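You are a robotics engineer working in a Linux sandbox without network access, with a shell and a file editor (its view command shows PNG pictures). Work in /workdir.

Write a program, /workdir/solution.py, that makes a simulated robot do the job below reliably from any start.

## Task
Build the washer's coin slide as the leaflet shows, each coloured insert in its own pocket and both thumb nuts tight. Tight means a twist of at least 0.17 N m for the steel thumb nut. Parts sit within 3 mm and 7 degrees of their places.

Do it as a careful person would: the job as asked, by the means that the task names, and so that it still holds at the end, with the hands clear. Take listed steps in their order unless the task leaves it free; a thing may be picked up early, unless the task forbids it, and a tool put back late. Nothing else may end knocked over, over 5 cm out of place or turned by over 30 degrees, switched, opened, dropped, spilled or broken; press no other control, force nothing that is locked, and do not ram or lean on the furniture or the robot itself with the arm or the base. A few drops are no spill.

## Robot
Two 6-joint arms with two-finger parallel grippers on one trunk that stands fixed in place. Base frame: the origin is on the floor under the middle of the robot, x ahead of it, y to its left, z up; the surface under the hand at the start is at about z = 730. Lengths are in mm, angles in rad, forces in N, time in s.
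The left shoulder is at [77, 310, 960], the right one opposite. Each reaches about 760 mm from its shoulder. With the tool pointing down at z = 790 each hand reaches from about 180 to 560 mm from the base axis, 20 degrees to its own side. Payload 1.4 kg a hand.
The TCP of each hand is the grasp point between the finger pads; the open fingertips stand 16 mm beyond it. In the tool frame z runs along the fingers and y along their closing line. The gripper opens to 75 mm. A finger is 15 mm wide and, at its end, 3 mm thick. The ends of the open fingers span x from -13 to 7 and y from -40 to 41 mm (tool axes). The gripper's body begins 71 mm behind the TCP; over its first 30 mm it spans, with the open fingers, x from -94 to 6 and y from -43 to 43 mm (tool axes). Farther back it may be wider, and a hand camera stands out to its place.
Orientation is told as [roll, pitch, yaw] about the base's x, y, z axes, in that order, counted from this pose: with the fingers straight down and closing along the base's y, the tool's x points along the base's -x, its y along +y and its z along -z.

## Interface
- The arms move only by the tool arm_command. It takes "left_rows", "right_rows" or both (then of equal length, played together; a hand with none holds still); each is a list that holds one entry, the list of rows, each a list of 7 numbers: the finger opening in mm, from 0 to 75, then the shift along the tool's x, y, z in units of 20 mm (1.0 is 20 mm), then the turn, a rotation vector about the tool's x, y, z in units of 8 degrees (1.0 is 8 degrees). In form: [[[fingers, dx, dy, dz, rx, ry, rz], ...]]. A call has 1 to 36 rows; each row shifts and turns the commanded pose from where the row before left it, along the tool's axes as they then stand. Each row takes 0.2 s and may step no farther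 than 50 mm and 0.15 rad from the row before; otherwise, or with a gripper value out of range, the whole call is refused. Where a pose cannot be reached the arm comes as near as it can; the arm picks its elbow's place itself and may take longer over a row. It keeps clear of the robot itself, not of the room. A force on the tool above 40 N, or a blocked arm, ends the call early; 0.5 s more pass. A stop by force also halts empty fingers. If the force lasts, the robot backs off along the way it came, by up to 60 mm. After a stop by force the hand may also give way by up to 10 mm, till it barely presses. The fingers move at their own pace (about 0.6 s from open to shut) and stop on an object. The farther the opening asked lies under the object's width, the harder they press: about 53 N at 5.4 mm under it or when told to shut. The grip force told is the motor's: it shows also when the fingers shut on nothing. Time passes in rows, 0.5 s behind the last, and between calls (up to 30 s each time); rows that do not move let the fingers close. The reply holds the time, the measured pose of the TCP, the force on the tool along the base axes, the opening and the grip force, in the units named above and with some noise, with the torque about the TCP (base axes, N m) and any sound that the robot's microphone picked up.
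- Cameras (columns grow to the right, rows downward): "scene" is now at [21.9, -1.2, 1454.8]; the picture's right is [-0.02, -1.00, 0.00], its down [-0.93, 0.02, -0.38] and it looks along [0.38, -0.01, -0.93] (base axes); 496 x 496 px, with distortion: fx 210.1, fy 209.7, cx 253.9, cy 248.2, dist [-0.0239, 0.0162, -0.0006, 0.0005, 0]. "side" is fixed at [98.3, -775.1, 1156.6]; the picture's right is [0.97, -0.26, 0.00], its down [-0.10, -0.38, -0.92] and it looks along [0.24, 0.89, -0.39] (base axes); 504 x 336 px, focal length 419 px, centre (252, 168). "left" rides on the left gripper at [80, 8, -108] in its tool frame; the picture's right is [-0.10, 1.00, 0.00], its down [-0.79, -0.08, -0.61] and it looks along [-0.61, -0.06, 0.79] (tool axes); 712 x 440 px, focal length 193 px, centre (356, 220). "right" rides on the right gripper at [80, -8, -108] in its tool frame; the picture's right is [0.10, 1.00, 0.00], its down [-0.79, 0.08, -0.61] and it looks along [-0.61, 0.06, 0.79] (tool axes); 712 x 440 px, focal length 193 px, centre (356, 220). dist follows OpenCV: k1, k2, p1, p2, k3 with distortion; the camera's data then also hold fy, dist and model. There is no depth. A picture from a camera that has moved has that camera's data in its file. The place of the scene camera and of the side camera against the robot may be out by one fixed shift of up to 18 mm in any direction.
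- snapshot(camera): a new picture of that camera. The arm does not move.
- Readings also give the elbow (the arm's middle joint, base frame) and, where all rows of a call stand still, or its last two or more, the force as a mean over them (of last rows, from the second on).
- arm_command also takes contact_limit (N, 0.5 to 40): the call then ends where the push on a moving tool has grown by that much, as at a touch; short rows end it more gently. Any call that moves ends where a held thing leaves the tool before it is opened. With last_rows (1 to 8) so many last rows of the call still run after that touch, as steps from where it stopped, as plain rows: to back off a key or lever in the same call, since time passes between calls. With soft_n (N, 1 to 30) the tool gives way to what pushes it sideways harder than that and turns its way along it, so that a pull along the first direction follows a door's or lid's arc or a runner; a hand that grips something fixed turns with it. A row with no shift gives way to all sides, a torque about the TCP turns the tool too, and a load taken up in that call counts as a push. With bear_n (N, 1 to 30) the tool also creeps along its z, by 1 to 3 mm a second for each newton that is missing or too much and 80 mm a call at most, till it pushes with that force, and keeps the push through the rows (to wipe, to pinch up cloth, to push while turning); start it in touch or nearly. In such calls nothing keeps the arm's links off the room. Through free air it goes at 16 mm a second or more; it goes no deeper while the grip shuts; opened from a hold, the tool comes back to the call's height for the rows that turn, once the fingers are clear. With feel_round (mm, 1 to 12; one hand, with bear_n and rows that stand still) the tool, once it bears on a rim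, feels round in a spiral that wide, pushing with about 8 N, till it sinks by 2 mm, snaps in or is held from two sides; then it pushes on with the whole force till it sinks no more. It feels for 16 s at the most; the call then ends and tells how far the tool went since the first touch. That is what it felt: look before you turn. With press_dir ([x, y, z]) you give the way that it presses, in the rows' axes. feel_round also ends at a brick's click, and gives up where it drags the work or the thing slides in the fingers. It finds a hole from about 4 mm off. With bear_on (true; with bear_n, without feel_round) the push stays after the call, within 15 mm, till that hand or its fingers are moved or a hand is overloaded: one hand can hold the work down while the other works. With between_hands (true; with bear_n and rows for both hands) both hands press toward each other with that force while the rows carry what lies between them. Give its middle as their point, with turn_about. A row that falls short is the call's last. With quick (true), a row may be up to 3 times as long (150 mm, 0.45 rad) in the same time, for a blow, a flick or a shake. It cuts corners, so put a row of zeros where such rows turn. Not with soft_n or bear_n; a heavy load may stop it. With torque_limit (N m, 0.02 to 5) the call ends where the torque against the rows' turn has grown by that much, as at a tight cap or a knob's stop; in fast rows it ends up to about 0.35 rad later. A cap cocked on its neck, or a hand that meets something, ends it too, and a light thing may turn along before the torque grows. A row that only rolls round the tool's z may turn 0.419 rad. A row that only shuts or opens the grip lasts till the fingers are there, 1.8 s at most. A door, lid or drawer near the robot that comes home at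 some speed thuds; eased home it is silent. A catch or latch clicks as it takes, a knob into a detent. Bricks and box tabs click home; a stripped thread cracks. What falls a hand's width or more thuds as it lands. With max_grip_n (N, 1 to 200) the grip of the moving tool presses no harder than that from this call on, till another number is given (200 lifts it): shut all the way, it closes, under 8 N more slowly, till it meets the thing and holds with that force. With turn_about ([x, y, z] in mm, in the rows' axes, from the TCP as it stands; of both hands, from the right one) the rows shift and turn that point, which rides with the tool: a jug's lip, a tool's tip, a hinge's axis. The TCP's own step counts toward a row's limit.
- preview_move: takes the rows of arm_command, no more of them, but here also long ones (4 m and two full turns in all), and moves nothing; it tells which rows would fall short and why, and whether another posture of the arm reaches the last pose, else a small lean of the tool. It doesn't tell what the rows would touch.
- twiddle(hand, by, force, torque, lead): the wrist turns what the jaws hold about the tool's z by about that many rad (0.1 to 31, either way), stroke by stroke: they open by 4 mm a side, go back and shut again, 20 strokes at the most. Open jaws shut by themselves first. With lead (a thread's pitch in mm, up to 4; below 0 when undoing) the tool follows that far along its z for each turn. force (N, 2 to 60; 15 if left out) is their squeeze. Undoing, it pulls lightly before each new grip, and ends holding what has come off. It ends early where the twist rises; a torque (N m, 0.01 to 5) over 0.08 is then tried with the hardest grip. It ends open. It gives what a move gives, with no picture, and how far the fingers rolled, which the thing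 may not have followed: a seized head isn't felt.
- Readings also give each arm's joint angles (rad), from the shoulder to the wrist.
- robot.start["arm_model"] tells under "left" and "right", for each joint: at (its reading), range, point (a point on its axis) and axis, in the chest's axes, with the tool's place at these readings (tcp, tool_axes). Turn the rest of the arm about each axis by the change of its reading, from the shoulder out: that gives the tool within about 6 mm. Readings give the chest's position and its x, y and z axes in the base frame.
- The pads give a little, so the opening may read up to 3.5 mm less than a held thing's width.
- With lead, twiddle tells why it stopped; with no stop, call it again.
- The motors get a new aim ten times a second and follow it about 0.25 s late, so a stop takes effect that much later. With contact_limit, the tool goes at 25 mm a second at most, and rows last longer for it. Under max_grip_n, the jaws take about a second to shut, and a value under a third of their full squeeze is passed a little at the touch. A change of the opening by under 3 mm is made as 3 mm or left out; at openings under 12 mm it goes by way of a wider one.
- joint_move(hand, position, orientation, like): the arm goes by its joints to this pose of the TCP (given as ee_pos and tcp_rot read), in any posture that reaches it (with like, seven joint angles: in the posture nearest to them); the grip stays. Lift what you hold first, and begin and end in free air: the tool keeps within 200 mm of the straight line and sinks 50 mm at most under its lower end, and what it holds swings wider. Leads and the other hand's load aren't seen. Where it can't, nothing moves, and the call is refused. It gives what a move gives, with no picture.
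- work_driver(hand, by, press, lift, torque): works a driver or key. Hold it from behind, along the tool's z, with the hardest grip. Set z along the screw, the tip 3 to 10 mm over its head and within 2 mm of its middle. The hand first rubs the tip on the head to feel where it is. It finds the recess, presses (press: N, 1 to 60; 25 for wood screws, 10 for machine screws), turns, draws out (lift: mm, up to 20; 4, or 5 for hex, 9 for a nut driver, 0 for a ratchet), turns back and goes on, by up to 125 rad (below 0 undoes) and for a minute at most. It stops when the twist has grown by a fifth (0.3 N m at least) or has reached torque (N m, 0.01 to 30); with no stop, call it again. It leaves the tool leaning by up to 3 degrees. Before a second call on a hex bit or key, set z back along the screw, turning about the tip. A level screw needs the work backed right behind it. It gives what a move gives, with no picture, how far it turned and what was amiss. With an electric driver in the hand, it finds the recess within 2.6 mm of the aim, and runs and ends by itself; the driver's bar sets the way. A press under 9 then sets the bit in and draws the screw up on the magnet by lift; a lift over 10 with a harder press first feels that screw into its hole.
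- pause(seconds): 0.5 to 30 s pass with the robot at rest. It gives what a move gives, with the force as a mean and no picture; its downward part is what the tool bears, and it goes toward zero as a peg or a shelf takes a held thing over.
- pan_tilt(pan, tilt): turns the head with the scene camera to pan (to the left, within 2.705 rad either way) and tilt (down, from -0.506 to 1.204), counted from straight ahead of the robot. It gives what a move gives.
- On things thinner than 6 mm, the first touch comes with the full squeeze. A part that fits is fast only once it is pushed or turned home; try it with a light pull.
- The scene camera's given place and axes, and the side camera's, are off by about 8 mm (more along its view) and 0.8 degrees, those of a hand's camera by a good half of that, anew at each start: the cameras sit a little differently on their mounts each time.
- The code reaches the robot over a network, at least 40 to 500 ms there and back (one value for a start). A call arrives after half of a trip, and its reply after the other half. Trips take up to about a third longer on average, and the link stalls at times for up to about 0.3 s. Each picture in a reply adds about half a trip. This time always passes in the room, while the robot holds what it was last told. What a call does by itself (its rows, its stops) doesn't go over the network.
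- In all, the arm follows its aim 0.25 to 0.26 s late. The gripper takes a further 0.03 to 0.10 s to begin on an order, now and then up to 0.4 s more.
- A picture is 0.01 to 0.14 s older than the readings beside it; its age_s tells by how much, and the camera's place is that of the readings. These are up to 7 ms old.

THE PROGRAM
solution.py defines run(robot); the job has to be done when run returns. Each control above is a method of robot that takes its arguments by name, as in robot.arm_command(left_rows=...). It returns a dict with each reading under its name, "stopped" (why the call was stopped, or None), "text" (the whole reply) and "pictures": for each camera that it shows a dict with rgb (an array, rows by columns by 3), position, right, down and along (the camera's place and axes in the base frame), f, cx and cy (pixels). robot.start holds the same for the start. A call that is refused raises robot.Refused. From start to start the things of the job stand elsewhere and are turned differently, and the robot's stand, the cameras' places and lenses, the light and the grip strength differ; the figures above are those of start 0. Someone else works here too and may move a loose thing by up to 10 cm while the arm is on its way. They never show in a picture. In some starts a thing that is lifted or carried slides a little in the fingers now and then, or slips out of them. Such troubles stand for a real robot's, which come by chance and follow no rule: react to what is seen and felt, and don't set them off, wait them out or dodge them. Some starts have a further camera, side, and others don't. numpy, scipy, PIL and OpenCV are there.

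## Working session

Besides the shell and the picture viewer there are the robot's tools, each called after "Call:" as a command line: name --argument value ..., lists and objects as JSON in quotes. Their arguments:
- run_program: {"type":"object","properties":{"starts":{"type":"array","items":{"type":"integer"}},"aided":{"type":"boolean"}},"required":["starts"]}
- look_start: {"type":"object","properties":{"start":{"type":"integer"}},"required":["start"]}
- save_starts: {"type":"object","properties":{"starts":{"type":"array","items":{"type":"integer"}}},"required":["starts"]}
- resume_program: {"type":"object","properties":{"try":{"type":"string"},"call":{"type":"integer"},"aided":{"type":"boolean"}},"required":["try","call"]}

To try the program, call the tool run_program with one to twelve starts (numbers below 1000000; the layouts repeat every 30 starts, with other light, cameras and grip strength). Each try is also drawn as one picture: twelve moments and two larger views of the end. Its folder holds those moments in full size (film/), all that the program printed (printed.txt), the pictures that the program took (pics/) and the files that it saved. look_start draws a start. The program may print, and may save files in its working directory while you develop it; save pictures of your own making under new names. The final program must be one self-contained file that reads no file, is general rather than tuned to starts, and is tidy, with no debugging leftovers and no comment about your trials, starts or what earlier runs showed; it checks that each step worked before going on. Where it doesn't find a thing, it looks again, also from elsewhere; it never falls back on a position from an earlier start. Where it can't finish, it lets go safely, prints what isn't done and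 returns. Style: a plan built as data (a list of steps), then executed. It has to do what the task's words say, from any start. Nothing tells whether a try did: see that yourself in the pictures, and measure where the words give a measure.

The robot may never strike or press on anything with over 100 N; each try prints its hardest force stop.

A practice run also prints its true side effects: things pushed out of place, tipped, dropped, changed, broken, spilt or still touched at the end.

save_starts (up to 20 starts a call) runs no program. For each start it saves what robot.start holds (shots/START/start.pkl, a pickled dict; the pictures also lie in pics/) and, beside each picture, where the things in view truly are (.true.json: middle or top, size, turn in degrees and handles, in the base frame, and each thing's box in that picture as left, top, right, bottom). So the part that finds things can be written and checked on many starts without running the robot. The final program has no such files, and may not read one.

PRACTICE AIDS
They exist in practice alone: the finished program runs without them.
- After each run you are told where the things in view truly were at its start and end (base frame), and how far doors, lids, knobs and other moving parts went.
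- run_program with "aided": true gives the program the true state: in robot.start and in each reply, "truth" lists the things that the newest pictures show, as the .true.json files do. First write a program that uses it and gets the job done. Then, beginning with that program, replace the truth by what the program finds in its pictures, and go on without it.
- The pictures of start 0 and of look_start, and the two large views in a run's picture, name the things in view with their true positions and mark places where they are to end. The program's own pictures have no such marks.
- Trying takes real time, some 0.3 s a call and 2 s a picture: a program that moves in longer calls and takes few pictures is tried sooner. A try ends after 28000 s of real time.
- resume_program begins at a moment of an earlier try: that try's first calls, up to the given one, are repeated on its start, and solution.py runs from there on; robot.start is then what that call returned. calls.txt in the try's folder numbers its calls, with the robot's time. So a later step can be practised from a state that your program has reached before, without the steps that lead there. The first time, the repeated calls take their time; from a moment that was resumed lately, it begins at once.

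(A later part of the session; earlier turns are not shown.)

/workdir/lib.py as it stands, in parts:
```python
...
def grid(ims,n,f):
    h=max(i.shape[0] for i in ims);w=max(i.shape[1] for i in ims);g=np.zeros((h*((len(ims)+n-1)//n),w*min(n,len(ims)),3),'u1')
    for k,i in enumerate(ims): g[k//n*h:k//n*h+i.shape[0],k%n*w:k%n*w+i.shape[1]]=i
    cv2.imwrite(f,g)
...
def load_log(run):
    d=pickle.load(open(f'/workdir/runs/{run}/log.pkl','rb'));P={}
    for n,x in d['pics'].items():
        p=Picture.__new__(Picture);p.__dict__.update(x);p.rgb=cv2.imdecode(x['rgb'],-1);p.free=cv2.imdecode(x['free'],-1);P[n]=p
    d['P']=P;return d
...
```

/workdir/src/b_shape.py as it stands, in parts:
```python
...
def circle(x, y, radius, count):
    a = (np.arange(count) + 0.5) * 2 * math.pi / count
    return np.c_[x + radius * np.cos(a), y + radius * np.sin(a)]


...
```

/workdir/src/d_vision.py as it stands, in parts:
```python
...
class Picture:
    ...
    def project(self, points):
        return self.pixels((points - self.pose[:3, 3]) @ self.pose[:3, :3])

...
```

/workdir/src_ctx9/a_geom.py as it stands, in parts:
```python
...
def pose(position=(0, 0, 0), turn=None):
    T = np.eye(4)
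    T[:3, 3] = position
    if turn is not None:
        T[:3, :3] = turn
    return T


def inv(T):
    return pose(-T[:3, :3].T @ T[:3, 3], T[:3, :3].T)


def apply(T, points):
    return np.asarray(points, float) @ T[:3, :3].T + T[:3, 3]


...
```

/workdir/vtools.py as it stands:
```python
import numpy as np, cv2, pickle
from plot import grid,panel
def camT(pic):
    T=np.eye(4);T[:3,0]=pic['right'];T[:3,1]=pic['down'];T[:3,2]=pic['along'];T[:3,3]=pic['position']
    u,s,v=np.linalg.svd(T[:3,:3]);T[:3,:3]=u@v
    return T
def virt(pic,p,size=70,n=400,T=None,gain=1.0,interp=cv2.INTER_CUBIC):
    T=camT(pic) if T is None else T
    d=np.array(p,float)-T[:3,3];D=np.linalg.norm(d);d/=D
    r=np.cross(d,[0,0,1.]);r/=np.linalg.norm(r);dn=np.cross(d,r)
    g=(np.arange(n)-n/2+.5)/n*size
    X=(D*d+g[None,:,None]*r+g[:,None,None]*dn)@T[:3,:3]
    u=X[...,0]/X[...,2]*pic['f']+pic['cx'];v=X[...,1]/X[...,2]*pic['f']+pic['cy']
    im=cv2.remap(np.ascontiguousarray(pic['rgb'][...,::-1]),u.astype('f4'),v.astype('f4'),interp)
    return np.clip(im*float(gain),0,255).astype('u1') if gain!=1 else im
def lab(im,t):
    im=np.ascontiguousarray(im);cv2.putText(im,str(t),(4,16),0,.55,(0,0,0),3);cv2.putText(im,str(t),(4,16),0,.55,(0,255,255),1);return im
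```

```bash
cd /workdir && cat src/j_work.py
```

```text
# ---------------------------------------------------------------- handling parts

LIGHT_GRIP, GRIP, FIRM_GRIP = 12, 35, 60
GLIMPSED, RECOGNISED = 0.17, 0.23
PROBES = [(0.4, 0), (1.1, 0), (1.9, 0), (0, 0), (1, 1), (1, -1), (-0.9, 0), (2.7, 0), (0, 1.5), (0, -1.5), (-1.8, 0)]
TIME_ALLOWED = 5000.0


def between_pads(kind, T, grasp, tool):
    """The pose that a part at T takes as the fingers close on it."""
    normal = facing(kind, grasp[:3, 1])[0]
    pivot = apply(T, kind.middle - normal * ((kind.middle - grasp[:3, 3]) @ normal))
    shift = tool[:3, 1] * ((tool[:3, 3] - pivot) @ tool[:3, 1])
    return nudged(T, np.r_[shift, np.cross(T[:3, :3] @ normal, tool[:3, 1])], pivot)


def surroundings(point, reach):
    x, y = point[:2]
    return max(x - reach, TABLE[0] - 5), x + reach, y - reach, y + reach


class Handler(Bench):
    """Picks parts up and puts them down, with the hand's camera watching each stage."""

    def look(self, arm):
        picture = arm.snapshot()
        self.localise(arm, picture)
        arm.model.trust(picture)
        return picture

    def closeup(self, part, pictures, colour_weight=0.0, terrain=BARE):
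        """Colour counts for little here, as the gripper's shadow falls on the part."""
        return Closeup(part.kind, pictures, part.middle(), 14, self.bodies(part), terrain, self.seats(part.kind), colour_weight)

    def inspect(self, part):
        """Looks at a part from near by and from several sides; tells whether it is there."""
        point, kind = part.middle(), part.kind
        points = point + raised(circle(0, 0, 10 + 0.5 * kind.radius, 6), 4)
        pictures = []
        for count, rise in ((4, 0), (3, 8), (3, 16)):
            pictures += self.survey(self.arm_for(point), points, pictures, count, rise + 20 + 0.8 * kind.radius + max(point[2], 0))
            closeup = self.closeup(part, pictures, 0.15, self.terrain(part))
            options = closeup.rest(part.T), closeup.rest(closeup.home_in(part.T, 2.0)), closeup.search()
            found = closeup.either_way(max(options, key=lambda p: p.fit))
            note("inspect", kind.name, part.fit, found.fit, "lead", found.lead, found.middle() - part.middle(), part.T[2, :3], found.T[2, :3], pictures[-count:], found)
            if found.fit < GLIMPSED or found.fit > RECOGNISED and found.lead > (1.5 if kind in INSERTS else 1.1):
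                break
        if found.fit < RECOGNISED:
            self.phantoms.append((kind, point))
            return False
        part.T, part.doubt, part.fit = found.T, found.doubt, found.fit
        part.certain = part.inspected = True
        return True

    def refit(self, part, pictures, spread):
        """Brings a resting part's pose in line with new pictures."""
        sliding = doubts(np.eye(3), [1, 1, 0.3], np.array([0.2, 0.2, 0.7]) / part.kind.radius)
        found = self.closeup(part, pictures).track(part.T, part.doubt + spread ** 2 * sliding, part.doubt + 12 * sliding)
        note("refit", part.kind.name, found.fit, found.middle() - part.middle(), pictures, found)
        if found.fit > GLIMPSED:
            part.T, part.doubt = found.T, found.doubt
        return found.fit

    def reach_for(self, move):
        """Brings the open fingers down beside a part; gives the height from which they came."""
        arm, part, gap = move.arm, move.part, move.gaps[0]
        self.use(arm)
        arm.recommand()
        arm.opening = min(move.width + 2 * gap, FULL_OPENING)
        terrain, tool = self.terrain(), part.T @ move.grasp
        rise = max(terrain.depth(tool[None], gripper_points(round(arm.opening), arm.hand), 2)[0], 0) + 7
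        arm.travel(pose((rise + 8) * UP) @ tool, terrain, 7)
        if self.refit(part, [self.look(arm)], 1.5) < GLIMPSED / (1 + part.inspected):
            raise Mishap("the %s is not there" % part.kind.name)
        note("over", arm.miss(pose((rise + 8) * UP) @ part.T @ move.grasp, TIP * UP))
        tolerances = np.r_[1.3 + np.abs(tool[:2, 1]) * (gap - NARROW_GAP) / 4, 2.5, 0.03, 0.03, 0.03]
        arm.line(pose(rise * UP) @ part.T @ move.grasp)
        arm.settle(pose(rise * UP) @ part.T @ move.grasp, TIP * UP, tolerances, 5)
        if abs(arm.miss(pose(rise * UP) @ part.T @ move.grasp, TIP * UP)[:3] @ tool[:3, 1]) > gap:
            raise Mishap("the fingers did not get over the " + part.kind.name)
        arm.line(pose(UP) @ part.T @ move.grasp, 6.0)
        tolerances[2] = 1.3
        for _ in range(4):
            self.refit(part, [self.look(arm)], 0.7)
            miss = arm.miss(part.T @ move.grasp, TIP * UP)
            note("at", miss)
            if np.abs(miss / tolerances).max() < 1.3 or abs(miss[:3] @ tool[:3, 1]) > gap + 4:
                break
            arm.settle(part.T @ move.grasp, TIP * UP, tolerances, 2)
        if np.abs(arm.miss(part.T @ move.grasp, TIP * UP) / tolerances).max() > 3.5:
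            raise Mishap("the fingers did not get down beside the " + part.kind.name)
        return rise

    def pick(self, move):
        arm, part, kind = move.arm, move.part, move.part.kind
        rise = self.reach_for(move)
        arm.grip(0, max_grip_n=FIRM_GRIP if kind.weight else GRIP)
        note("width", arm.width, move.width, arm.reply[arm.hand + "_grip_force"])
        if not facing(kind, move.grasp[:3, 1])[1] - 3.5 < arm.width < move.width + 2:
            raise Mishap("the fingers missed the " + kind.name)
        part.resting, part.origin, arm.held = False, part.T, part
        part.in_view = inv(arm.tool() @ arm.model.mount) @ between_pads(kind, part.T, move.grasp, arm.tool())
        picture = self.look(arm)
        part.T = between_pads(kind, part.T, move.grasp, arm.tool())
        level = np.array([UP, arm.tool()[:3, 1], np.cross(UP, arm.tool()[:3, 1])]).T
        found = self.closeup(part, [picture]).align(part.T, doubts(level, [0.3, 0.4, 1.2], [0.006, 0.02, 0.006]))
        note("closed", found.fit, (found.middle() - part.middle()) @ level, twist_between(found.T, part.T, part.middle())[3:] @ level, [picture], found)
        part.in_view = inv(picture.pose) @ found.T
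        arm.load = kind.weight, apply(arm.carried(), [kind.balance, 0, 6])
        goal = pose((rise + 12) * UP) @ arm.tool()
        arm.line(goal, 9.0, False)
        note("lifted", arm.miss(goal, TIP * UP))
        if arm.miss(goal, TIP * UP)[2] > rise + 8:
            arm.held, part.resting = None, True
            raise Mishap("the %s is stuck" % kind.name)

    def check_hold(self, move):
        """Looks where the hand is, and whether the held part has slid in the fingers."""
        arm, part = move.arm, move.part
        picture = self.look(arm)
        part.T, axes = picture.pose @ part.in_view, arm.tool()[:3, :3]
        found = self.closeup(part, [picture]).track(part.T, doubts(axes, [0.15, 0.1, 0.15], [0.002, 0.004, 0.002]),
                                                    doubts(axes, [3, 0.3, 3], [0.006, 0.12, 0.006]))
        note("hold", found.fit, [picture], found)
        if apart(found, part.T) > 0.8:
            note("SLID", twist_between(found.T, part.T, part.middle()))
            part.T, part.in_view = found.T, inv(picture.pose) @ found.T
        slide = twist_between(arm.carried() @ move.grasp, HOME, TIP * UP)
        if move.square and (np.linalg.norm(slide[:3]) > 8 or np.linalg.norm(slide[3:]) > 14 * DEG):
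            raise Mishap("the %s slid too far in the fingers" % part.kind.name)

    def lower(self, move, seat, entry):
        """Carries the held part over its seat, which it meets entry mm before it is home, and feels it in."""
        arm, kind = move.arm, move.part.kind
        depth = move.target[2, 3] - seat[2, 3]
        lowest = kind.middle + seat[2, :3] * (apply(seat, kind.points)[:, 2].min() - apply(seat, kind.middle)[2])
        inward, offset = unit((arm.model.foot - seat[:3, 3]) * [1, 1, 0]), np.zeros(3)

        def aim(height):
            return pose(offset + height * UP) @ seat @ inv(arm.carried()), apply(arm.carried(), lowest)

        arm.travel(aim(entry + 25)[0], self.terrain(), 7 + kind.radius / 8)
        self.check_hold(move)
        note("arrive", arm.miss(*aim(entry + 25)))
        arm.line(aim(entry + 6)[0], 6.0)
        tolerances = np.r_[0.5, 0.5, 1.5, 0.02, 0.02, min(0.02, 0.8 / kind.radius)]
        tolerances *= 1 if entry else np.array([6, 6, 1, 1.5, 1.5, 4])
        for nearer, aside in PROBES:
            offset = nearer * inward + aside * np.cross(UP, inward)
            for _ in range(5):
                self.check_hold(move)
                note("hover", arm.miss(*aim(entry + 4)))
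                if np.abs(arm.miss(*aim(entry + 4)) / tolerances).max() < 1.3:
                    break
                arm.settle(*aim(entry + 4), tolerances, 3)
            arm.nudge(*aim(max(entry - 7, depth - 1.5)), tolerances, False, 1.5)
            self.check_hold(move)
            note("down", arm.miss(*aim(entry)))
            if arm.miss(*aim(entry))[2] > (min(3, entry - depth - 1) if entry else -2.5):
                break
            arm.nudge(*aim(entry + 4), tolerances, False)
        else:
            raise Mishap("the %s did not go in" % kind.name)
        if entry - 7 > depth or kind.weight:
            arm.load = NO_LOAD
            arm.line(aim(depth - 1)[0], 5.0, False)
            self.check_hold(move)
            note("seated", arm.miss(*aim(depth)))

    def let_go(self, arm, opening):
        """Opens the fingers and lifts them clear."""
        arm.held, arm.load = None, NO_LOAD
        arm.grip(min(opening, FULL_OPENING))
        rise = max(self.terrain().depth(arm.tool()[None], arm.points(), 1)[0], 5) + 15
        arm.line(pose(rise * UP) @ arm.tool(), 8.0, False)

    def put(self, move, step=None):
        arm, part, middle = move.arm, move.part, move.part.kind.middle
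        seat = move.target
        if move.final:
            seat = pose((apply(step.goal(self.parts), middle) - apply(seat, middle)) * UP) @ seat
        self.lower(move, seat, step.entry if move.final else 0)
        part.resting, part.T, part.doubt = True, seat, doubts(np.eye(3), [1, 1, 1.5], [0.02] * 3)
        self.let_go(arm, move.width + 2 * move.gaps[1])
        part.fit = self.refit(part, [self.look(arm)], 1.0)
        turned_over = part.kind.lookalikes and (part.origin[2, :3] @ seat[2, :3] < 0.8 or part.origin[2, 3] < -5)
        part.certain = part.fit > 0.25 and is_at(part, seat) and not turned_over
        note("placed", twist_between(part.T, seat, part.middle()))

    def free_hand(self, arm):
        """Sets down what the hand still holds, and opens it."""
        if arm.held:
            arm.grip(0)
        try:
            if arm.held and arm.width > 2:
                move = plan_rest(arm, self.terrain())
                note("REST", move.cost, move.target[:3, 3])
                if np.isfinite(move.cost):
                    return self.put(move)
                arm.line(pose(self.terrain().depth(arm.tool()[None], arm.points())[0] * UP) @ arm.tool(), 6.0, False)
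        except Mishap:
            pass
        if arm.held:
            arm.held.T = arm.tool() @ arm.carried()
        self.let_go(arm, arm.opening or arm.width + 2 * NARROW_GAP)

    def find_again(self, part):
        """Looks for a part where it was last, and then all around there."""
        if not (part.resting and self.inspect(part)):
            self.parts.remove(part)
            self.search_region(surroundings(part.middle(), 115 + part.kind.radius))


# ---------------------------------------------------------------- screwing a nut down

FRICTION_TORQUE = 0.14


class Screwing:
    """Turns a nut down its stud stroke by stroke: first with a light grip, and near its seat firmly and slowly."""

    def __init__(self, handler, nut):
        arms = sorted(handler.arms, key=lambda arm: arm is not handler.active)
        self.handler, self.nut, self.axis, self.bias = handler, nut, nut.middle(), np.zeros(3)
        self.arm, self.grasp, self.angle = plan_strokes(nut, arms, handler.terrain(nut))
        note("STROKES", self.arm.hand, self.angle / DEG, self.grasp[2, :3])
        self.unseen = 0

    def gap(self):
        return self.nut.T[2, 3] - NUT_SEAT

    def sight(self):
        """Sees how far down its stud the nut is."""
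        nut, picture = self.nut, self.handler.look(self.arm)
        closeup, doubt = self.handler.closeup(nut, [picture]), doubts(np.eye(3), [0.3, 0.3, 1], [0.01] * 3)
        found = max((closeup.align(pose([*self.axis[:2], z]), doubt, 1.2) for z in np.arange(NUT_SEAT, STUD_TOP, 1.2)),
                    key=lambda p: p.fit)
        note("nut", found.fit, found.T[:3, 3] - [*nut.T[:2, 3], 52], [picture], found)
        self.unseen = 0 if found.fit > 0.2 else self.unseen + 1
        if self.unseen > 2:
            raise Mishap("the nut is not on its stud")
        if not self.unseen:
            nut.T = pose([*self.axis[:2], found.T[2, 3]])

    def approach(self):
        arm = self.arm
        self.handler.use(arm)
        arm.recommand()
        arm.opening = NUT_OPENING
        arm.travel(pose(25 * UP) @ self.nut.T @ self.grasp, self.handler.terrain(), 7)
        self.sight()
        arm.line(self.nut.T @ self.grasp)

    def turn(self, start, angle, pace, **options):
        """Turns the nut from a pose of the tool; tells whether it went all the way."""
        sunk = min(NUT_PITCH * angle / (2 * math.pi), self.gap())
        end = nudged(start, np.r_[-max(sunk, 0) * UP, -angle * UP], self.axis)
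        done = self.arm.swing(end, self.axis, -angle, pace, **options)
        self.nut.T = pose(-sunk * done * UP) @ self.nut.T
        note("stroke", done, self.arm.reply[self.arm.hand + "_grip_force"], self.arm.width, self.twist(), self.arm.miss(end, TIP * UP))
        if self.arm.width < 15:
            raise Mishap("the nut is not between the fingers")
        return done

    def stroke(self, force, pace, **options):
        """Grips the nut, turns it and comes back open; tells whether it turned freely."""
        arm = self.arm
        arm.settle(self.nut.T @ self.grasp, TIP * UP, np.array([3, 3, 3, 0.06, 0.06, 0.2]), 2)
        start = self.nut.T @ self.grasp
        free = self.turn(start, self.angle, pace, grip=0, max_grip_n=force, **options) and self.twist() < FRICTION_TORQUE
        if not free:
            arm.grip(NUT_OPENING)
        turned = wrap(-twist_between(arm.tool(), start, self.axis)[5] - self.angle / 2) + self.angle / 2
        arm.swing(pose(self.bias) @ self.nut.T @ self.grasp, self.axis, turned, 46.0, grip=NUT_OPENING)
        miss = arm.miss(self.nut.T @ self.grasp, TIP * UP)
        note("back", miss)
        self.bias = np.clip(self.bias + 0.5 * miss[:3], -8, 8)
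        return free

    def twist(self):
        return self.arm.reply[self.arm.hand + "_ft_torque"][2]

    def pull_tight(self, torque):
        """Winds the wrist up against the nut, a few degrees at a time; tells whether the nut took the torque."""
        arm, turned = self.arm, 0.0
        arm.settle(self.nut.T @ self.grasp, TIP * UP, np.array([1.5, 1.5, 1.5, 0.04, 0.04, 0.2]), 3)
        arm.grip(0, max_grip_n=FIRM_GRIP)
        start = arm.tool()
        for angle in np.minimum(np.arange(4, 16), 9) * DEG:
            self.turn(arm.tool(), angle, 5.0)
            turned = -twist_between(arm.tool(), start, self.axis)[5]
            tight = self.twist() > torque + FRICTION_TORQUE
            if tight or turned + 2 * angle > self.angle:
                break
        arm.follow([arm.q], 8.0)
        arm.swing(self.nut.T @ self.grasp, self.axis, turned, 20.0, grip=NUT_OPENING)
        return tight

    def tighten(self, torque):
        self.approach()
        for count in range(int(14 * 2 * math.pi / self.angle)):
            if self.gap() > 0.7:
                free = self.stroke(LIGHT_GRIP, 46.0)
            else:
                free = self.stroke(FIRM_GRIP, 20.0, torque_limit=torque)
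            if not free or count % 3 == 2:
                self.sight()
            if not free and self.gap() < 1.5 and self.pull_tight(torque):
                return self.handler.let_go(self.arm, NUT_OPENING)
        raise Mishap("the nut did not come tight")


# ---------------------------------------------------------------- carrying out steps

class Builder(Handler):
    """Brings each part to its place, by as many moves as it takes."""

    def choose(self, step):
        """The loose part for a step: one that is there already, else the one that is easiest to take."""
        for bounds in (SCATTER, NEAR_TABLE, SCATTER, None):
            parts = [part for part in self.loose() if part.kind is step.kind]
            if parts:
                return max(parts, key=lambda p: 2 * step.holds(p, self.parts) + abs(p.T[2, 2]) + p.fit)
            if bounds:
                self.search_region(bounds)
        raise Unfinished("no loose %s is to be seen" % step.kind.name)

    def next_move(self, part, step):
        """A move of the part toward its place or, if there is none, of a loose part that is in the way."""
        goals = step.goals(self.parts)
        move = plan_move(part, goals, self.arms, self.terrain(part))
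        if np.isfinite(move.cost):
            return move

        def distance(point):
            return min(np.linalg.norm(point - apply(T, part.kind.middle)) for T in (part.T, goals[0][0]))

        def aside(other):
            terrain = self.terrain(other)
            places = [T for T in free_places(other.kind, terrain, 100) if distance(T[:3, 3]) > 110]
            return plan_move(other, [(T, 1 - T[2, 2]) for T in places], self.arms, terrain, False)

        others = [p for p in self.loose() if p is not part and not p.kind.weight and distance(p.middle()) < 90]
        others.sort(key=lambda p: distance(p.middle()))
        blocking = (p for p in others if np.isfinite(plan_move(part, goals, self.arms, self.terrain(part, p)).cost))
        for move in itertools.chain(map(aside, blocking), [plan_escape(part, self.arms, self.terrain(part))],
                                    map(aside, others)):
            if np.isfinite(move.cost):
                return move
        raise Mishap("there is no way to take the " + part.kind.name)

    def make(self, move, step):
        arm, tool = move.arm, move.part.T @ move.grasp
        note("MOVE", move.part.kind.name, arm.hand, move.part.middle(), move.final, move.square, move.cost, move.width, tool[2, :3], (move.target @ move.grasp)[2, :3])
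        self.pick(move)
        if move.square:
            self.put(move, step)
        else:
            self.check_hold(move)
            self.free_hand(arm)

    def carry_out(self, step):
        for _ in range(16):
            if max(arm.reply["t"] for arm in self.arms) > TIME_ALLOWED:
                break
            part = self.choose(step)
            try:
                if not (part.certain and part.resting):
                    self.find_again(part)
                elif step.holds(part, self.parts):
                    if step.torque:
                        part.T = pose([*step.place[:2, 3], part.T[2, 3]])
                        Screwing(self, part).tighten(step.torque)
                    part.built_in = step
                    return
                else:
                    move = self.next_move(part, step)
                    part = move.part
                    self.make(move, step)
            except Mishap as mishap:
                note("MISHAP", mishap)
                self.active.failures.append(self.active.tool())
                self.free_hand(self.active)
                self.find_again(part)
        raise Unfinished("the %s would not go to its place" % step.kind.name)

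    def review(self, steps):
        """Looks over the parts that the steps built in; those that are not in place count as loose again."""
        parts = [part for part in self.parts if part.built_in in steps]
        points = np.array([part.middle() + 8 * UP for part in parts])
        pictures = self.survey(self.arm_for(points.mean(0)), points, [], 3, 120)
        for part in parts:
            part.doubt = doubts(np.eye(3), [0.5] * 3, [0.01] * 3)
            part.certain = self.refit(part, pictures, 0.5) > GLIMPSED
        for part in parts:
            if not (part.certain and part.built_in.holds(part, self.parts)):
                part.built_in, part.certain = None, False

    def complete(self, steps):
        for _ in range(3):
            for step in self.undone(steps):
                self.carry_out(step)
            self.review(steps)
            if not self.undone(steps):
                return
        for step in self.undone(steps):
            self.carry_out(step)

    def stand_clear(self):
        if self.active:
            if self.active.held or not self.active.opening:
                self.free_hand(self.active)
            self.park(self.active)
```

```bash
cd /workdir && cat src/k_steps.py src/l_run.py src/x_dev.py exp_a.py steps.py mk.sh ed.py
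```

```text
# ---------------------------------------------------------------- the job, as the leaflet shows it

class Step:
    """A part and its place, in the work frame or on a part built in before.

    It meets its seat when it is entry mm above it, and may be let go of up to drop mm above.
    With a torque (N m), it is then screwed down."""

    def __init__(self, kind, place, entry, drop, turn=UPRIGHT, on=None, torque=0.0):
        self.kind, self.entry, self.drop, self.on, self.torque = kind, entry, drop, on, torque
        self.place = pose(place, turn)

    def goal(self, parts):
        for part in parts:
            if part.built_in and part.kind is self.on:
                return levelled(part.kind, part.T) @ self.place
        return self.place

    def goals(self, parts):
        """Poses at which the part may be let go of, each with its cost."""
        return [(pose(height * UP) @ spun_level(self.kind, self.goal(parts)), height / 8)
                for height in np.linspace(0, self.drop, 4 if self.drop else 1)]

    def seats(self, parts):
        """Poses at which the part counts as placed; a nut may be anywhere along its thread."""
        return [pose(-depth * UP) @ self.goal(parts) for depth in ((0, 3, 6) if self.torque else (0,))]

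    def holds(self, part, parts):
        return any(is_at(part, seat) for seat in self.seats(parts))


POCKET_FLOOR = 3.0
POCKETS = [(7, 19, BLACK), (53, 19, YELLOW), (7, 0, BLUE), (53, 0, GREEN), (7, -19, YELLOW), (53, -19, BLACK)]
INNER_STEPS = [*(Step(ROLLER, (x, y, FLOOR_Z), 25, 15) for x, y in PINS),
               Step(CARRIER, (0, -56.5, FLOOR_Z), 18, 5.5, rz(-QUARTER)),
               Step(RATCHET, (-41, 0, POCKET_FLOOR), 10, 4, on=CARRIER),
               *(Step(SPRING, (x, 69 + 21.5, FLOOR_Z + 7.5), 13, 3, ON_FACE) for x in (19.1, -19.1)),
               *(Step(kind, (x, y, POCKET_FLOOR), 10, 4, on=CARRIER) for x, y, kind in POCKETS)]
OUTER_STEPS = [Step(COVER, (0, 26, PILLAR_TOP), 17, 0, rz(-QUARTER)),
               *(Step(NUT, (x, y, STUD_TOP - 5.5), 5.5, 0, torque=0.17) for x, y in STUDS),
               Step(PLATE, (-13.1, 0, 10), 16, 6, on=COVER)]
PLAN = INNER_STEPS + OUTER_STEPS


def run(robot):
    builder = Builder(robot, PLAN)
    try:
        builder.explore()
        builder.complete(INNER_STEPS)
        builder.complete(OUTER_STEPS)
    except (Unfinished, robot.Refused) as trouble:
        print("Stopped:", trouble)
    finally:
        builder.stand_clear()
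    undone = [step.kind.name for step in builder.undone(PLAN)]
    print("Not done: " + ", ".join(undone) if undone else "The coin slide is built and both nuts are tight.")


import pickle, time
class Spy:
    """dev: wraps the robot and logs calls"""
    def __init__(s,r): s._r=r; s.start=r.start; s.Refused=r.Refused; s.calls=[]; s.truth=r.start.get('truth'); s.arms={}
    def __getattr__(s,n):
        f=getattr(s._r,n)
        def g(**kw):
            t=time.time(); r=f(**kw)
            if isinstance(r,dict):
                s.calls.append((n,kw,{k:v for k,v in r.items() if k not in('pictures','truth')},time.time()-t))
                if r.get('truth'): s.truth=r['truth']
                if r.get('stopped') or any('out of reach' in k for k in r): print('STOP',len(s.calls),n,r.get('stopped'),[(k,v) for k,v in r.items() if 'out of reach' in k])
            return r
        return g
MOVES=[]
_send=Arm.send
def send(self,commands,**o):
    q0=self.q.copy();c0=self.command.copy();r=_send(self,commands,**o)
    MOVES.append(dict(hand=self.hand,q0=q0,c0=c0,cs=np.array(commands),q=self.q.copy(),ok=r,t=self.reply['t'],load=self.load,rd=self.reading.copy()));return r
Arm.send=send
NOTES=[];TILES=[];SPY=[]
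def _zoomed(pic,bodies,p,size,n=200):
    T=pic.pose;d=np.array(p,float)-T[:3,3];D=np.linalg.norm(d);d/=D;r=unit(np.cross(d,[0,0,1.]));dn=np.cross(d,r)
    g=(np.arange(n)-n/2+.5)/n*size;X=T[:3,3]+D*d+g[None,:,None]*r+g[:,None,None]*dn
    im=np.ascontiguousarray(pick(pic.rgb,pic.project(X),cv2.INTER_CUBIC)[...,::-1])
    for k,(s,F) in enumerate(bodies):
        Y=apply(F,Outline(pic,s,F,[b for j,b in enumerate(bodies) if j!=k]).rows[:,:3])-T[:3,3]
        for a,b in np.c_[Y@r,Y@dn]/np.maximum(Y@d,1)[:,None]*D/size*n+n/2-.5:
            if 0<a<n and 0<b<n: cv2.circle(im,(int(a*8),int(b*8)),6,((255,0,255),(0,255,0))[k],-1,cv2.LINE_AA,3)
    return im
def _fmt(x):
    if isinstance(x,np.ndarray) and x.shape==(6,): return '[%.1f %.1f %.1f|%.1f %.1f %.1f]'%(*x[:3],*x[3:]/DEG)
    if isinstance(x,np.ndarray): return '['+' '.join(('%.2f' if np.abs(x).max()<9 else '%.0f')%v for v in x.ravel())+']'
    if isinstance(x,(float,np.floating)): return '%.2f'%x
    return str(x)
def _add(t):
    NOTES.append(t);open('notes.txt','a').write(t+'\n')
def note(*w):
    w=list(w);extra=''
    if isinstance(w[-1],Part):
        part=w.pop();pics=w.pop()
        for p in pics:
            im=_zoomed(p,[part.body(),(FIXTURE,HOME)],part.middle(),part.kind.radius*2.2+30)
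            cv2.putText(im,'%d %s'%(p.number,w[0]),(3,13),0,.45,(0,0,0),3);cv2.putText(im,'%d %s'%(p.number,w[0]),(3,13),0,.45,(0,255,255),1)
            TILES.append((p.number,w[0],cv2.imencode('.jpg',im,[1,92])[1]));extra+=' #%d(%.2f)'%(p.number,getattr(p,'fit',0))
            SEEN.append((w[0],p,part.kind.name,part.T.copy()))
        extra+=_truth(part)
        if pics: TRUTHS[pics[-1].number]=SPY[0].truth
    _add('%d '%len(SPY[0].calls)+' '.join(_fmt(x) for x in w)+extra)
SEEN=[];TRUTHS={}
_NAMES={'yellow coin insert':'yellow insert','black blank insert':'black insert','blue coin insert':'blue insert','green coin insert':'green insert'}
def _frame():
    th=SPY[0].start.get('truth')
    if not th: return None
    p=[t for t in th if t['name']=='price plate'][0];R=rz((p['yaw']+90)*DEG)
    return pose(np.r_[p['centre'][:2],740]-R@[*HOLDER,0],R)
def _truth(part):
    B=_frame()
    if B is None: return ''
    c=[(np.linalg.norm(apply(inv(B),t['centre'])-part.middle()),k,t) for k,t in enumerate(SPY[0].truth) if _NAMES.get(t['name'],t['name'])==part.kind.name]
    if not c: return ''
    t=min(c)[2];return ' T'+'[%.0f %.0f %.1f]'%tuple(apply(inv(B),t['centre'])-part.middle())+' tilt%s'%t['tilt']
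def dump(b):
    pics={p.number:p for _,p,_,_ in SEEN};pics.update({p.number:p for p in b.pictures})
    for p in pics.values(): p.__dict__.pop('hues',None);p.thin_edges=None
    def slim(p):
        d=dict(p.__dict__);d['rgb']=cv2.imencode('.jpg',p.rgb,[1,96,cv2.IMWRITE_JPEG_SAMPLING_FACTOR,cv2.IMWRITE_JPEG_SAMPLING_FACTOR_444])[1];d['free']=cv2.imencode('.png',p.free)[1];return d
    pickle.dump(dict(tiles=TILES,moves=MOVES,models=[a.model.__dict__ for a in b.arms],seen=[(w,p.number,k,T) for w,p,k,T in SEEN],pics={n:slim(p) for n,p in pics.items()},survey=[p.number for p in b.pictures],
        parts=[(p.kind.name,p.T,p.fit,bool(p.built_in)) for p in b.parts],obstacles=[T for _,T in b.obstacles],printed=b.printed,calls=[(n,r) for n,_,r,_ in SPY[0].calls],times=[c[3] for c in SPY[0].calls],truths=TRUTHS),open('log.pkl','wb'))

_run=run
def run(robot):
    import traceback
    robot=Spy(robot);SPY.append(robot);t0=time.process_time();t1=time.time();B=[]
    _explore,_carry,_choose=Builder.explore,Builder.carry_out,Builder.choose
    def explore(b):
        B.append(b);_explore(b);note('missing',[k.name for k in b.missing()],'leaflet',b.obstacles[0][1][:3,3])
        for p in b.parts: note('found',p.kind.name,p.fit,p.middle(),p.T[2,:3],[],p)
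        if 'EXTRA' in globals(): EXTRA(b)
    def choose(b,s):
        if time.time()-t1>CAP or sum('MISHAP' in n for n in NOTES)>MAXMIS: raise Unfinished('dev cap')
        return _choose(b,s)
    def carry(b,s):
        try: _carry(b,s)
        except Unfinished as e:
            note('UNFINISHED',e);raise
        note('TIME',s.kind.name,round(time.time()-t1),round(time.process_time()-t0),round(max(a.reply['t'] for a in b.arms)))
    Builder.explore,Builder.carry_out,Builder.choose=explore,carry,choose
    if not TIGHTEN: Screwing.tighten=lambda s,t:None
    for l in (INNER_STEPS,OUTER_STEPS): l[:]=[s for s in l if PLAN.index(s) in STEPS]
    _complete=Builder.complete;Builder.complete=lambda b,steps:steps and _complete(b,steps)
    try: _run(robot)
    except Exception: note(traceback.format_exc()[-1200:]);print(NOTES[-1][-300:])
    dump(B[0])
    print('cpu',round(time.process_time()-t0),'real',round(time.time()-t1),'mishaps',[n for n in NOTES if 'MISHAP' in n])
STEPS=list(range(18));TIGHTEN=False;CAP=3000;MAXMIS=8
#!/bin/bash
cd /workdir; cat src/[a-w]_*.py src/x_dev.py "$@" > solution.py; python -m py_compile solution.py
def sub(f,*pairs):
    p='/workdir/src/'+f;s=open(p).read()
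    for a,b in zip(pairs[::2],pairs[1::2]):
        assert s.count(a)==1,(f,s.count(a),a)
        s=s.replace(a,b)
    open(p,'w').write(s)
def between(f,a,b,new):
    """replace from a up to (not including) b; b None = end"""
    p='/workdir/src/'+f;s=open(p).read();assert s.count(a)==1,(f,a);i=s.index(a);j=len(s) if b is None else s.index(b,i+1)
    open(p,'w').write(s[:i]+new+s[j:])
```

```bash
cd /workdir && cat lib.py tiles.py && ls runs | tail -8 && grep -n "MISHAP\|inspect\|searched\|missing\|UNFIN\|REST\|gone\|MOVE" runs/026_start9/notes.txt | cut -c1-260
```

```text
import glob,pickle,json,time,sys,os
for f in sorted(glob.glob('/workdir/src/[a-w]_*.py')): exec(compile(open(f).read(),f,'exec'))
from vtools import lab,grid,panel
np.set_printoptions(precision=2,suppress=True,linewidth=200)
def truth0(s): return json.load(open(glob.glob(f'/workdir/shots/{s}/pics/*scene*.true.json')[0]))['things']
def true_fixture(th):
    p=[t for t in th if t['name']=='price plate'][0];R=rz((p['yaw']+90)*DEG)
    return pose(np.r_[p['centre'][:2],740]-R@[*HOLDER,0],R)
def zoomed(pic,bodies,p,size,n=400,gain=1.,cols=((255,0,255),(0,255,0),(255,255,0),(0,0,255))):
    T=pic.pose;d=np.array(p,float)-T[:3,3];D=np.linalg.norm(d);d/=D;r=unit(np.cross(d,[0,0,1.]));dn=np.cross(d,r)
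    g=(np.arange(n)-n/2+.5)/n*size;X=T[:3,3]+D*d+g[None,:,None]*r+g[:,None,None]*dn
    im=np.ascontiguousarray(np.clip(pick(pic.rgb,pic.project(X),cv2.INTER_CUBIC)[...,::-1]*gain,0,255).astype('u1'))
    for k,(s,F) in enumerate(bodies):
        Y=apply(F,Outline(pic,s,F,[b for j,b in enumerate(bodies) if j!=k]).rows[:,:3])-T[:3,3]
        for a,b in np.c_[Y@r,Y@dn]/np.maximum(Y@d,1)[:,None]*D/size*n+n/2-.5:
            if 0<a<n and 0<b<n: cv2.circle(im,(int(a*8),int(b*8)),8,cols[k%len(cols)],-1,cv2.LINE_AA,3)
    return im
def whole(pic,bodies,s=1.):
    im=np.ascontiguousarray(pic.rgb[...,::-1]).copy();im[pic.free==0]=im[pic.free==0]//2+60;im=cv2.resize(im,None,fx=s,fy=s,interpolation=cv2.INTER_CUBIC)
    for sh,F in bodies:
        for a,b in (pic.project(apply(F,Outline(pic,sh,F).rows[:,:3]))+.5)*s-.5: cv2.circle(im,(int(a*8),int(b*8)),4,(255,0,255),-1,cv2.LINE_AA,3)
    return im
def load_pics(d):
    out={}
    for h,v in d['pics'].items():
        out[h]=[]
        for x in v: p=Picture.__new__(Picture);p.__dict__.update(x);p.thin_edges=None;out[h].append(p)
    return out
def load_bench(run):
    d=pickle.load(open(f'/workdir/runs/{run}/log.pkl','rb'));b=Bench.__new__(Bench);b.parts=[];b.obstacles=UNEXPLORED;b.active=None;b.pictures=[];b.arms=[]
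    for x in d['pics']: p=Picture.__new__(Picture);p.__dict__.update(x);b.pictures.append(p)
    for x in d['models']:
        m=Calibration.__new__(Calibration);m.__dict__.update(x);a=Arm.__new__(Arm);a.model=m;a.hand=m.hand;a.load=NO_LOAD;a.held=None;a.failures=[];a.usual_fit=.6;m.local=HOME;a.q=np.array([.3,0,1.7,1.2,1.5,0]);b.arms.append(a)
    return b
def prep(b):
    for k,p in enumerate(b.pictures):
        p.wood=np.zeros(3);p.__dict__.pop('tints',None);p.number=getattr(p,'number',k)
    pts=spots(BOARD,12,0);pts=pts[~inside(pts,PLINTH,-10)]
    for a in b.arms:
        P=[p for p in b.pictures if p.hand==a.hand]
        if isinstance(a.model.sightings,list):
            old=a.model.sightings;a.model.sightings={p.number:x for p in P for x in old if x[0] is p.stance}
        w=np.median(np.vstack([p.tints(p.project(pts)[p.shows(p.project(pts))]) for p in P]),0)
        for p in P: p.wood=w
        a.wood=w
    return b
KINDS={'coin carrier':CARRIER,'guide roller':ROLLER,'return spring':SPRING,'ratchet bar':RATCHET,'yellow coin insert':YELLOW,'black blank insert':BLACK,'blue coin insert':BLUE,'green coin insert':GREEN,'chute cover':COVER,'price plate':PLATE}
def true_parts(s):
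    th=truth0(s);B=true_fixture(th)
    return [(KINDS[t['name']],apply(inv(B),t['centre']),t['yaw']*DEG-math.atan2(B[1,0],B[0,0]),t['tilt']) for t in th]
def grid(ims,n,f):
    h=max(i.shape[0] for i in ims);w=max(i.shape[1] for i in ims);g=np.zeros((h*((len(ims)+n-1)//n),w*min(n,len(ims)),3),'u1')
    for k,i in enumerate(ims): g[k//n*h:k//n*h+i.shape[0],k%n*w:k%n*w+i.shape[1]]=i
    cv2.imwrite(f,g)
def ready(run):
    """bench with second-pass poses, leaflet; cached"""
    b=prep(load_bench(run));f=f'/workdir/runs/{run}/ready.pkl'
    if os.path.exists(f):
        d=pickle.load(open(f,'rb'))
        for p,T in zip(b.pictures,d['poses']): p.pose=T
        for a,m in zip(b.arms,d['models']): a.model.__dict__.update(m)
    else:
        for a in b.arms:
            for p in b.pictures:
                if p.hand==a.hand: b.localise(a,p)
        d=dict(poses=[p.pose for p in b.pictures],L=locate_leaflet(b.pictures),models=[a.model.__dict__ for a in b.arms]);pickle.dump(d,open(f,'wb'))
    for p in b.pictures: p.__dict__.pop('hues',None)
    b.obstacles=[(LEAFLET,d['L'])];b.printed=[raised(rectangle(*l[:4]),l[4]) for l in LABELS]+[apply(d['L'],LEAFLET.solids[0][1]),apply(inv(b.arms[0].model.board),DECK.solids[0][1]),raised(rectangle(-600,TABLE[0],-900,900),TABLE_Z)];b.L=d['L'];b.base=pose(sum(a.model.errors[:3] for a in b.arms)*[1/3,1/2,0])@inv(b.arms[0].model.board);b.plan=PLAN;b.phantoms=[]
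    return b
RUNS=sorted([os.path.basename(r) for r in glob.glob('/workdir/runs/014_*')+glob.glob('/workdir/runs/017_*')+glob.glob('/workdir/runs/018_*')+glob.glob('/workdir/runs/019_*')],key=lambda r:int(r.split('start')[1]))
def pmap(f,xs):
    from multiprocessing import Pool
    cv2.setNumThreads(1)
    with Pool(2) as P: return P.map(f,xs,1)
BYNAME={k.name:k for k in list(KINDS.values())+[NUT]}
def with_found(run):
    b=ready(run);b.parts=[Part(BYNAME[n],T,None,f) for n,T,f,_ in pickle.load(open(f'/workdir/runs/{run}/found.pkl','rb'))['parts']];return b
def runof(s): return [r for r in RUNS if r.endswith('start%d'%s)][-1]
RUNS=[r for r in RUNS if r[:3] in('014','017')]
def load_log(run):
    d=pickle.load(open(f'/workdir/runs/{run}/log.pkl','rb'));P={}
    for n,x in d['pics'].items():
        p=Picture.__new__(Picture);p.__dict__.update(x);p.rgb=cv2.imdecode(x['rgb'],-1);p.free=cv2.imdecode(x['free'],-1);P[n]=p
    d['P']=P;return d
WANT=[COVER,CARRIER,PLATE,BLUE,GREEN,SPRING,SPRING,YELLOW,YELLOW,RATCHET,BLACK,BLACK]+[ROLLER]*4+[NUT,NUT]
def synthetic(s):
    """bench from truth with ideal arms"""
    B=true_fixture(truth0(s));b=Bench.__new__(Bench);b.parts=[];b.active=None;b.pictures=[];b.arms=[];b.base=inv(B);b.plan=PLAN;b.phantoms=[]
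    b.obstacles=[(LEAFLET,pose([170,0,0]))]
    for h in SIDE:
        a=Arm.__new__(Arm);a.model=Calibration(h,B);a.hand=h;a.load=NO_LOAD;a.held=None;a.failures=[];a.q=np.array([.3,0,1.7,1.2,1.5,0]);b.arms.append(a)
    for k,c,yaw,tl in true_parts(s):
        R=UPRIGHT if tl<45 else ON_HEAD if tl>135 else ON_SIDE if k.is_round else ON_FACE
        if k is SPRING: R=ON_SIDE
        T=pose(c,rz(yaw)@R)@pose(-k.middle);T[2,3]-=clearances(k,T,BARE.supports).min()
        b.parts.append(Part(k,T,None,.5))
    return b
import sys,pickle,cv2,numpy as np
# tiles.py RUN first last [words]
d=pickle.load(open(f'/workdir/runs/{sys.argv[1]}/log.pkl','rb'));a,b=map(int,sys.argv[2:4]);w=sys.argv[4:]
ims=[cv2.imdecode(im,1) for n,k,im in d['tiles'] if a<=n<=b and (not w or k in w)][:40];n=8
g=np.zeros((200*((len(ims)+n-1)//n),200*min(n,len(ims)),3),'u1')
for k,i in enumerate(ims): g[k//n*200:k//n*200+200,k%n*200:k%n*200+200]=i
cv2.imwrite('/workdir/v/a.png',g)
025_start34
025_start41
025_start54
025_start58
026_start16
026_start18
026_start28
026_start9
1:54 missing [] leaflet [163 -3 0]
20:54 MOVE guide roller left [-7 141 9] True True 0.58 18.00 [-0.13 -0.00 -0.99] [-0.13 0.00 -0.99]
23:58 MISHAP the guide roller is not there
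24:68 inspect guide roller 0.52 0.02 lead 2.31 [10 -9 1] [0.00 -0.00 1.00] [-0.98 0.11 0.18] #32(0.49) #33(0.41) #34(0.44) #35(0.48) T[76 55 -1.4] tilt0
25:78 searched [-134 121 13 269] []
26:86 inspect guide roller 0.48 0.45 lead 72.49 [0.09 0.60 -0.81] [0.02 -0.02 1.00] [0.00 0.00 1.00] #43(0.50) #44(0.62) #45(0.49) #46(0.45) T[1 -2 0.0] tilt0
27:86 MOVE guide roller left [78 189 9] True True 0.58 18.00 [-0.13 0.00 -0.99] [-0.13 -0.00 -0.99]
59:112 MOVE guide roller left [-202 121 9] True True 0.95 18.00 [0.13 0.00 -0.99] [0.13 -0.00 -0.99]
91:138 MOVE guide roller left [94 161 9] True True 0.54 18.00 [0.13 -0.00 -0.99] [0.13 -0.00 -0.99]
123:174 inspect guide roller 0.25 0.38 lead 37.75 [-0.20 -0.10 0.53] [-0.99 -0.12 0.05] [-0.99 -0.16 0.01] #78(0.43) #79(0.47) #80(0.48) #81(0.48) T[1 -2 -0.5] tilt90
124:174 MOVE guide roller left [136 199 -0] True True 4.60 18.00 [-0.71 0.00 -0.70] [0.71 -0.00 -0.71]
153:196 MOVE coin carrier right [-155 -30 24] True True 0.20 13.20 [-0.00 -0.00 -1.00] [0.00 0.00 -1.00]
296:332 MOVE ratchet bar right [-210 -97 11] True True 1.74 51.00 [0.00 -0.00 -1.00] [-0.00 0.00 -1.00]
299:335 MISHAP the ratchet bar is not there
300:345 inspect ratchet bar 0.35 0.49 lead 3.24 [-0.04 0.26 0.10] [-0.00 0.00 1.00] [0.00 0.00 1.00] #140(0.52) #141(0.59) #142(0.61) #143(0.46) T[1 -0 -0.6] tilt0
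301:345 MOVE ratchet bar left [-210 -97 11] True True 2.38 51.00 [0.00 0.00 -1.00] [-0.00 0.00 -1.00]
304:349 MISHAP the ratchet bar is not there
305:360 inspect ratchet bar 0.49 0.47 lead 3.29 [0.05 -0.20 -0.11] [0.00 0.00 1.00] [0.00 0.00 1.00] #146(0.62) #147(0.52) #148(0.59) #149(0.48) T[1 0 -0.5] tilt0
306:360 MOVE ratchet bar right [-210 -97 11] True True 3.54 12.00 [0.50 0.00 -0.87] [0.50 0.00 -0.87]
335:384 MOVE return spring left [93 275 7] True True 0.57 15.00 [-0.00 0.00 -1.00] [-0.00 -0.00 -1.00]
361:405 MOVE return spring left [-90 125 7] True True 1.06 15.00 [-0.26 -0.00 -0.97] [-0.26 -0.00 -0.97]
392:440 inspect return spring 0.24 0.28 lead 27.66 [-0.00 -0.17 0.04] [-1.00 -0.00 -0.00] [-1.00 0.01 0.02] #178(0.50) #179(0.48) #180(0.51) #181(0.51) T[2 -1 -0.2] tilt0
394:440 MOVE black insert right [-213 49 13] True True 0.78 26.00 [0.00 -0.00 -1.00] [-0.00 0.00 -1.00]
397:444 MISHAP the black insert is not there
398:456 inspect black insert 0.47 0.46 lead 1.55 [-0.15 0.07 -0.01] [-0.00 0.00 1.00] [-0.00 0.00 1.00] #184(0.46) #185(0.44) #186(0.53) #187(0.37) T[1 0 -0.5] tilt0
399:456 MOVE black insert right [-213 49 13] True True 0.82 26.00 [0.00 -0.00 -1.00] [-0.00 0.00 -1.00]
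402:460 MISHAP the black insert is not there
403:472 inspect black insert 0.46 0.48 lead 1.34 [0.02 -0.09 0.03] [-0.00 0.00 1.00] [-0.00 0.00 1.00] #190(0.47) #191(0.42) #192(0.53) #193(0.36) T[1 0 -0.5] tilt0
404:478 inspect black insert 0.46 0.44 lead 1.26 [0.10 0.25 0.08] [-0.00 0.00 1.00] [0.00 0.00 1.00] #195(0.37) #196(0.43) #197(0.49) T[1 -0 -0.6] tilt0
405:484 inspect black insert 0.46 0.45 lead 1.33 [0.06 0.30 0.09] [-0.00 0.00 1.00] [0.00 0.00 1.00] #199(0.50) #200(0.41) #201(0.40) T[1 -0 -0.6] tilt0
406:484 MOVE black insert right [-213 49 14] True True 1.27 26.00 [0.00 0.00 -1.00] [-0.00 0.00 -1.00]
409:488 MISHAP the black insert is not there
410:500 inspect black insert 0.45 0.46 lead 1.68 [-0.06 -0.32 -0.09] [0.00 0.00 1.00] [-0.00 0.00 1.00] #204(0.48) #205(0.42) #206(0.54) #207(0.36) T[1 0 -0.5] tilt0
411:500 MOVE black insert right [-213 49 13] True True 1.28 26.00 [0.00 -0.00 -1.00] [-0.00 0.00 -1.00]
414:504 MISHAP the black insert is not there
415:516 inspect black insert 0.46 0.45 lead 1.28 [-0.04 0.09 -0.01] [-0.00 0.00 1.00] [0.00 0.00 1.00] #210(0.48) #211(0.42) #212(0.53) #213(0.36) T[1 0 -0.5] tilt0
416:522 inspect black insert 0.46 0.43 lead 1.50 [0.09 0.29 0.06] [-0.00 0.00 1.00] [0.00 0.00 1.00] #215(0.38) #216(0.44) #217(0.50) T[1 -0 -0.6] tilt0
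417:522 MOVE black insert right [-213 49 14] True True 1.27 26.00 [0.00 0.00 -1.00] [-0.00 0.00 -1.00]
420:527 MISHAP the black insert is not there
421:539 inspect black insert 0.43 0.44 lead 1.53 [-0.05 -0.39 -0.07] [0.00 0.00 1.00] [-0.00 0.00 1.00] #220(0.47) #221(0.42) #222(0.53) #223(0.37) T[1 0 -0.5] tilt0
422:539 MOVE black insert right [-213 49 13] True True 1.27 26.00 [0.00 -0.00 -1.00] [-0.00 0.00 -1.00]
425:543 MISHAP the black insert is not there
426:555 inspect black insert 0.44 0.44 lead 1.53 [0.00 0.03 0.02] [-0.00 0.00 1.00] [-0.00 0.00 1.00] #226(0.47) #227(0.42) #228(0.54) #229(0.36) T[1 0 -0.5] tilt0
427:555 UNFINISHED dev cap
```

```bash
cd /workdir && export OMP_NUM_THREADS=1 OPENBLAS_NUM_THREADS=1 && cp -r src src_ctx10 && cat > t71.py <<'E'
from lib import *
ims=[]
for run,nums in (('026_start9',[139,145,183,184,187,193]),):
    d=load_log(run)
    for n in nums:
        p=d['P'][n];m=d['models'][p.hand=='right']
        im=np.ascontiguousarray(p.rgb[...,::-1]).copy()
        for x,z,c in ((155,851,(255,0,255)),(160,851,(0,255,0)),(150,851,(0,255,255))):
            X=apply(m['base'],np.c_[np.full(300,x),np.linspace(-445,445,300),np.full(300,z)])
            ok=(X-p.pose[:3,3])@p.pose[:3,2]>3
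            for a,b in p.project(X[ok]): cv2.circle(im,(int(a),int(b)),1,c,-1)
        cv2.putText(im,'%d %s'%(n,apply(inv(m['base']),p.pose[:3,3]).round()),(5,20),0,.6,(0,255,255),2)
        ims.append(im)
grid(ims,2,'v/a.png')
E
python t71.py
```

```text
Traceback (most recent call last):
  File "/workdir/t71.py", line 6, in <module>
    p=d['P'][n];m=d['models'][p.hand=='right']
      ~~~~~~^^^
KeyError: 139
```

View /workdir/v/a.png

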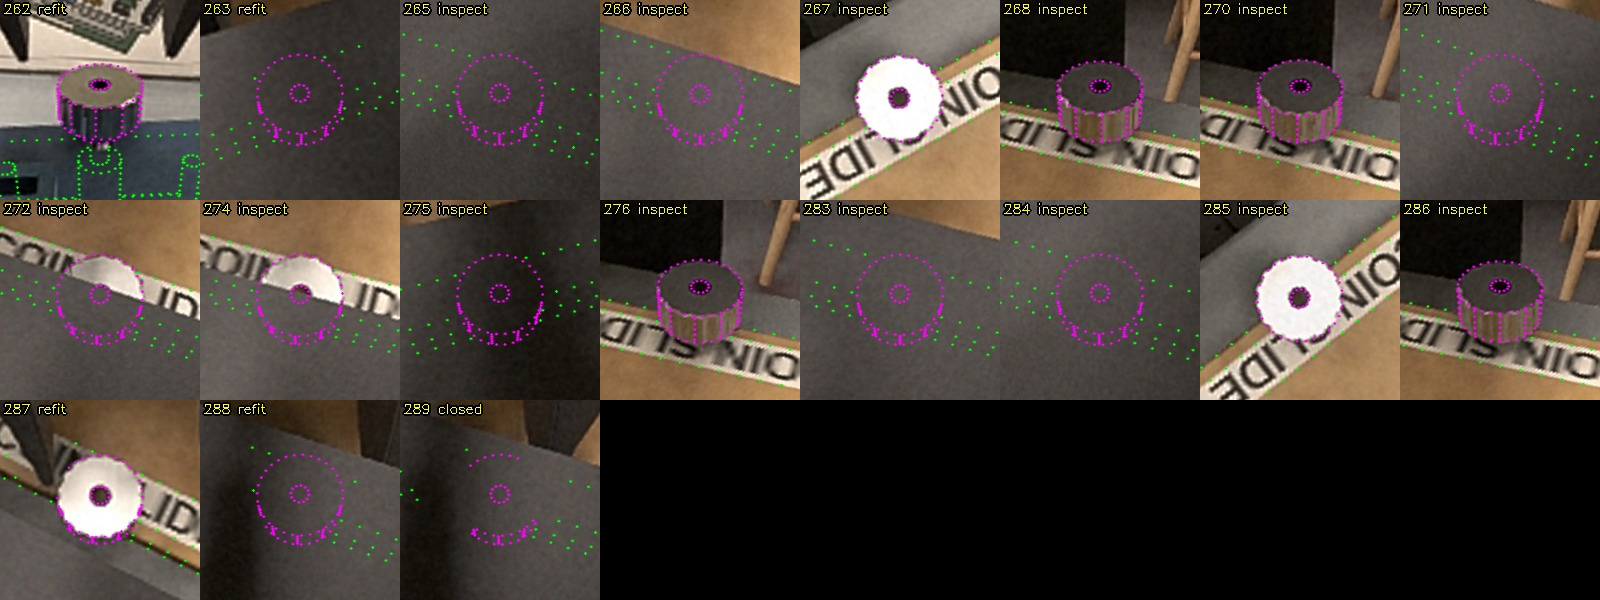

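```bash
cd /workdir && export OMP_NUM_THREADS=1 OPENBLAS_NUM_THREADS=1 && cat > t71.py <<'E'
from lib import *
ims=[]
for run,nums in (('026_start9',[138,144,184,187]),('026_start28',[263,272,288,283])):
    d=load_log(run)
    for n in nums:
        if n not in d['P']: print('no',n);continue
        p=d['P'][n];m=d['models'][p.hand=='right']
        im=np.ascontiguousarray(p.rgb[...,::-1]).copy()
        for x,z,c in ((155,851,(255,0,255)),(160,851,(0,255,0)),(150,851,(0,255,255))):
            X=apply(m['base'],np.c_[np.full(900,x),np.linspace(-445,445,900),np.full(900,z)])
            ok=(X-p.pose[:3,3])@p.pose[:3,2]>3
            for a,b in p.project(X[ok]): cv2.circle(im,(int(a),int(b)),1,c,-1)
        cv2.putText(im,'%d %s'%(n,apply(inv(m['base']),p.pose[:3,3]).round()),(5,20),0,.6,(0,255,255),2)
        ims.append(im)
grid(ims,2,'v/a.png')
E
python t71.py
```

```text
(no output)
```

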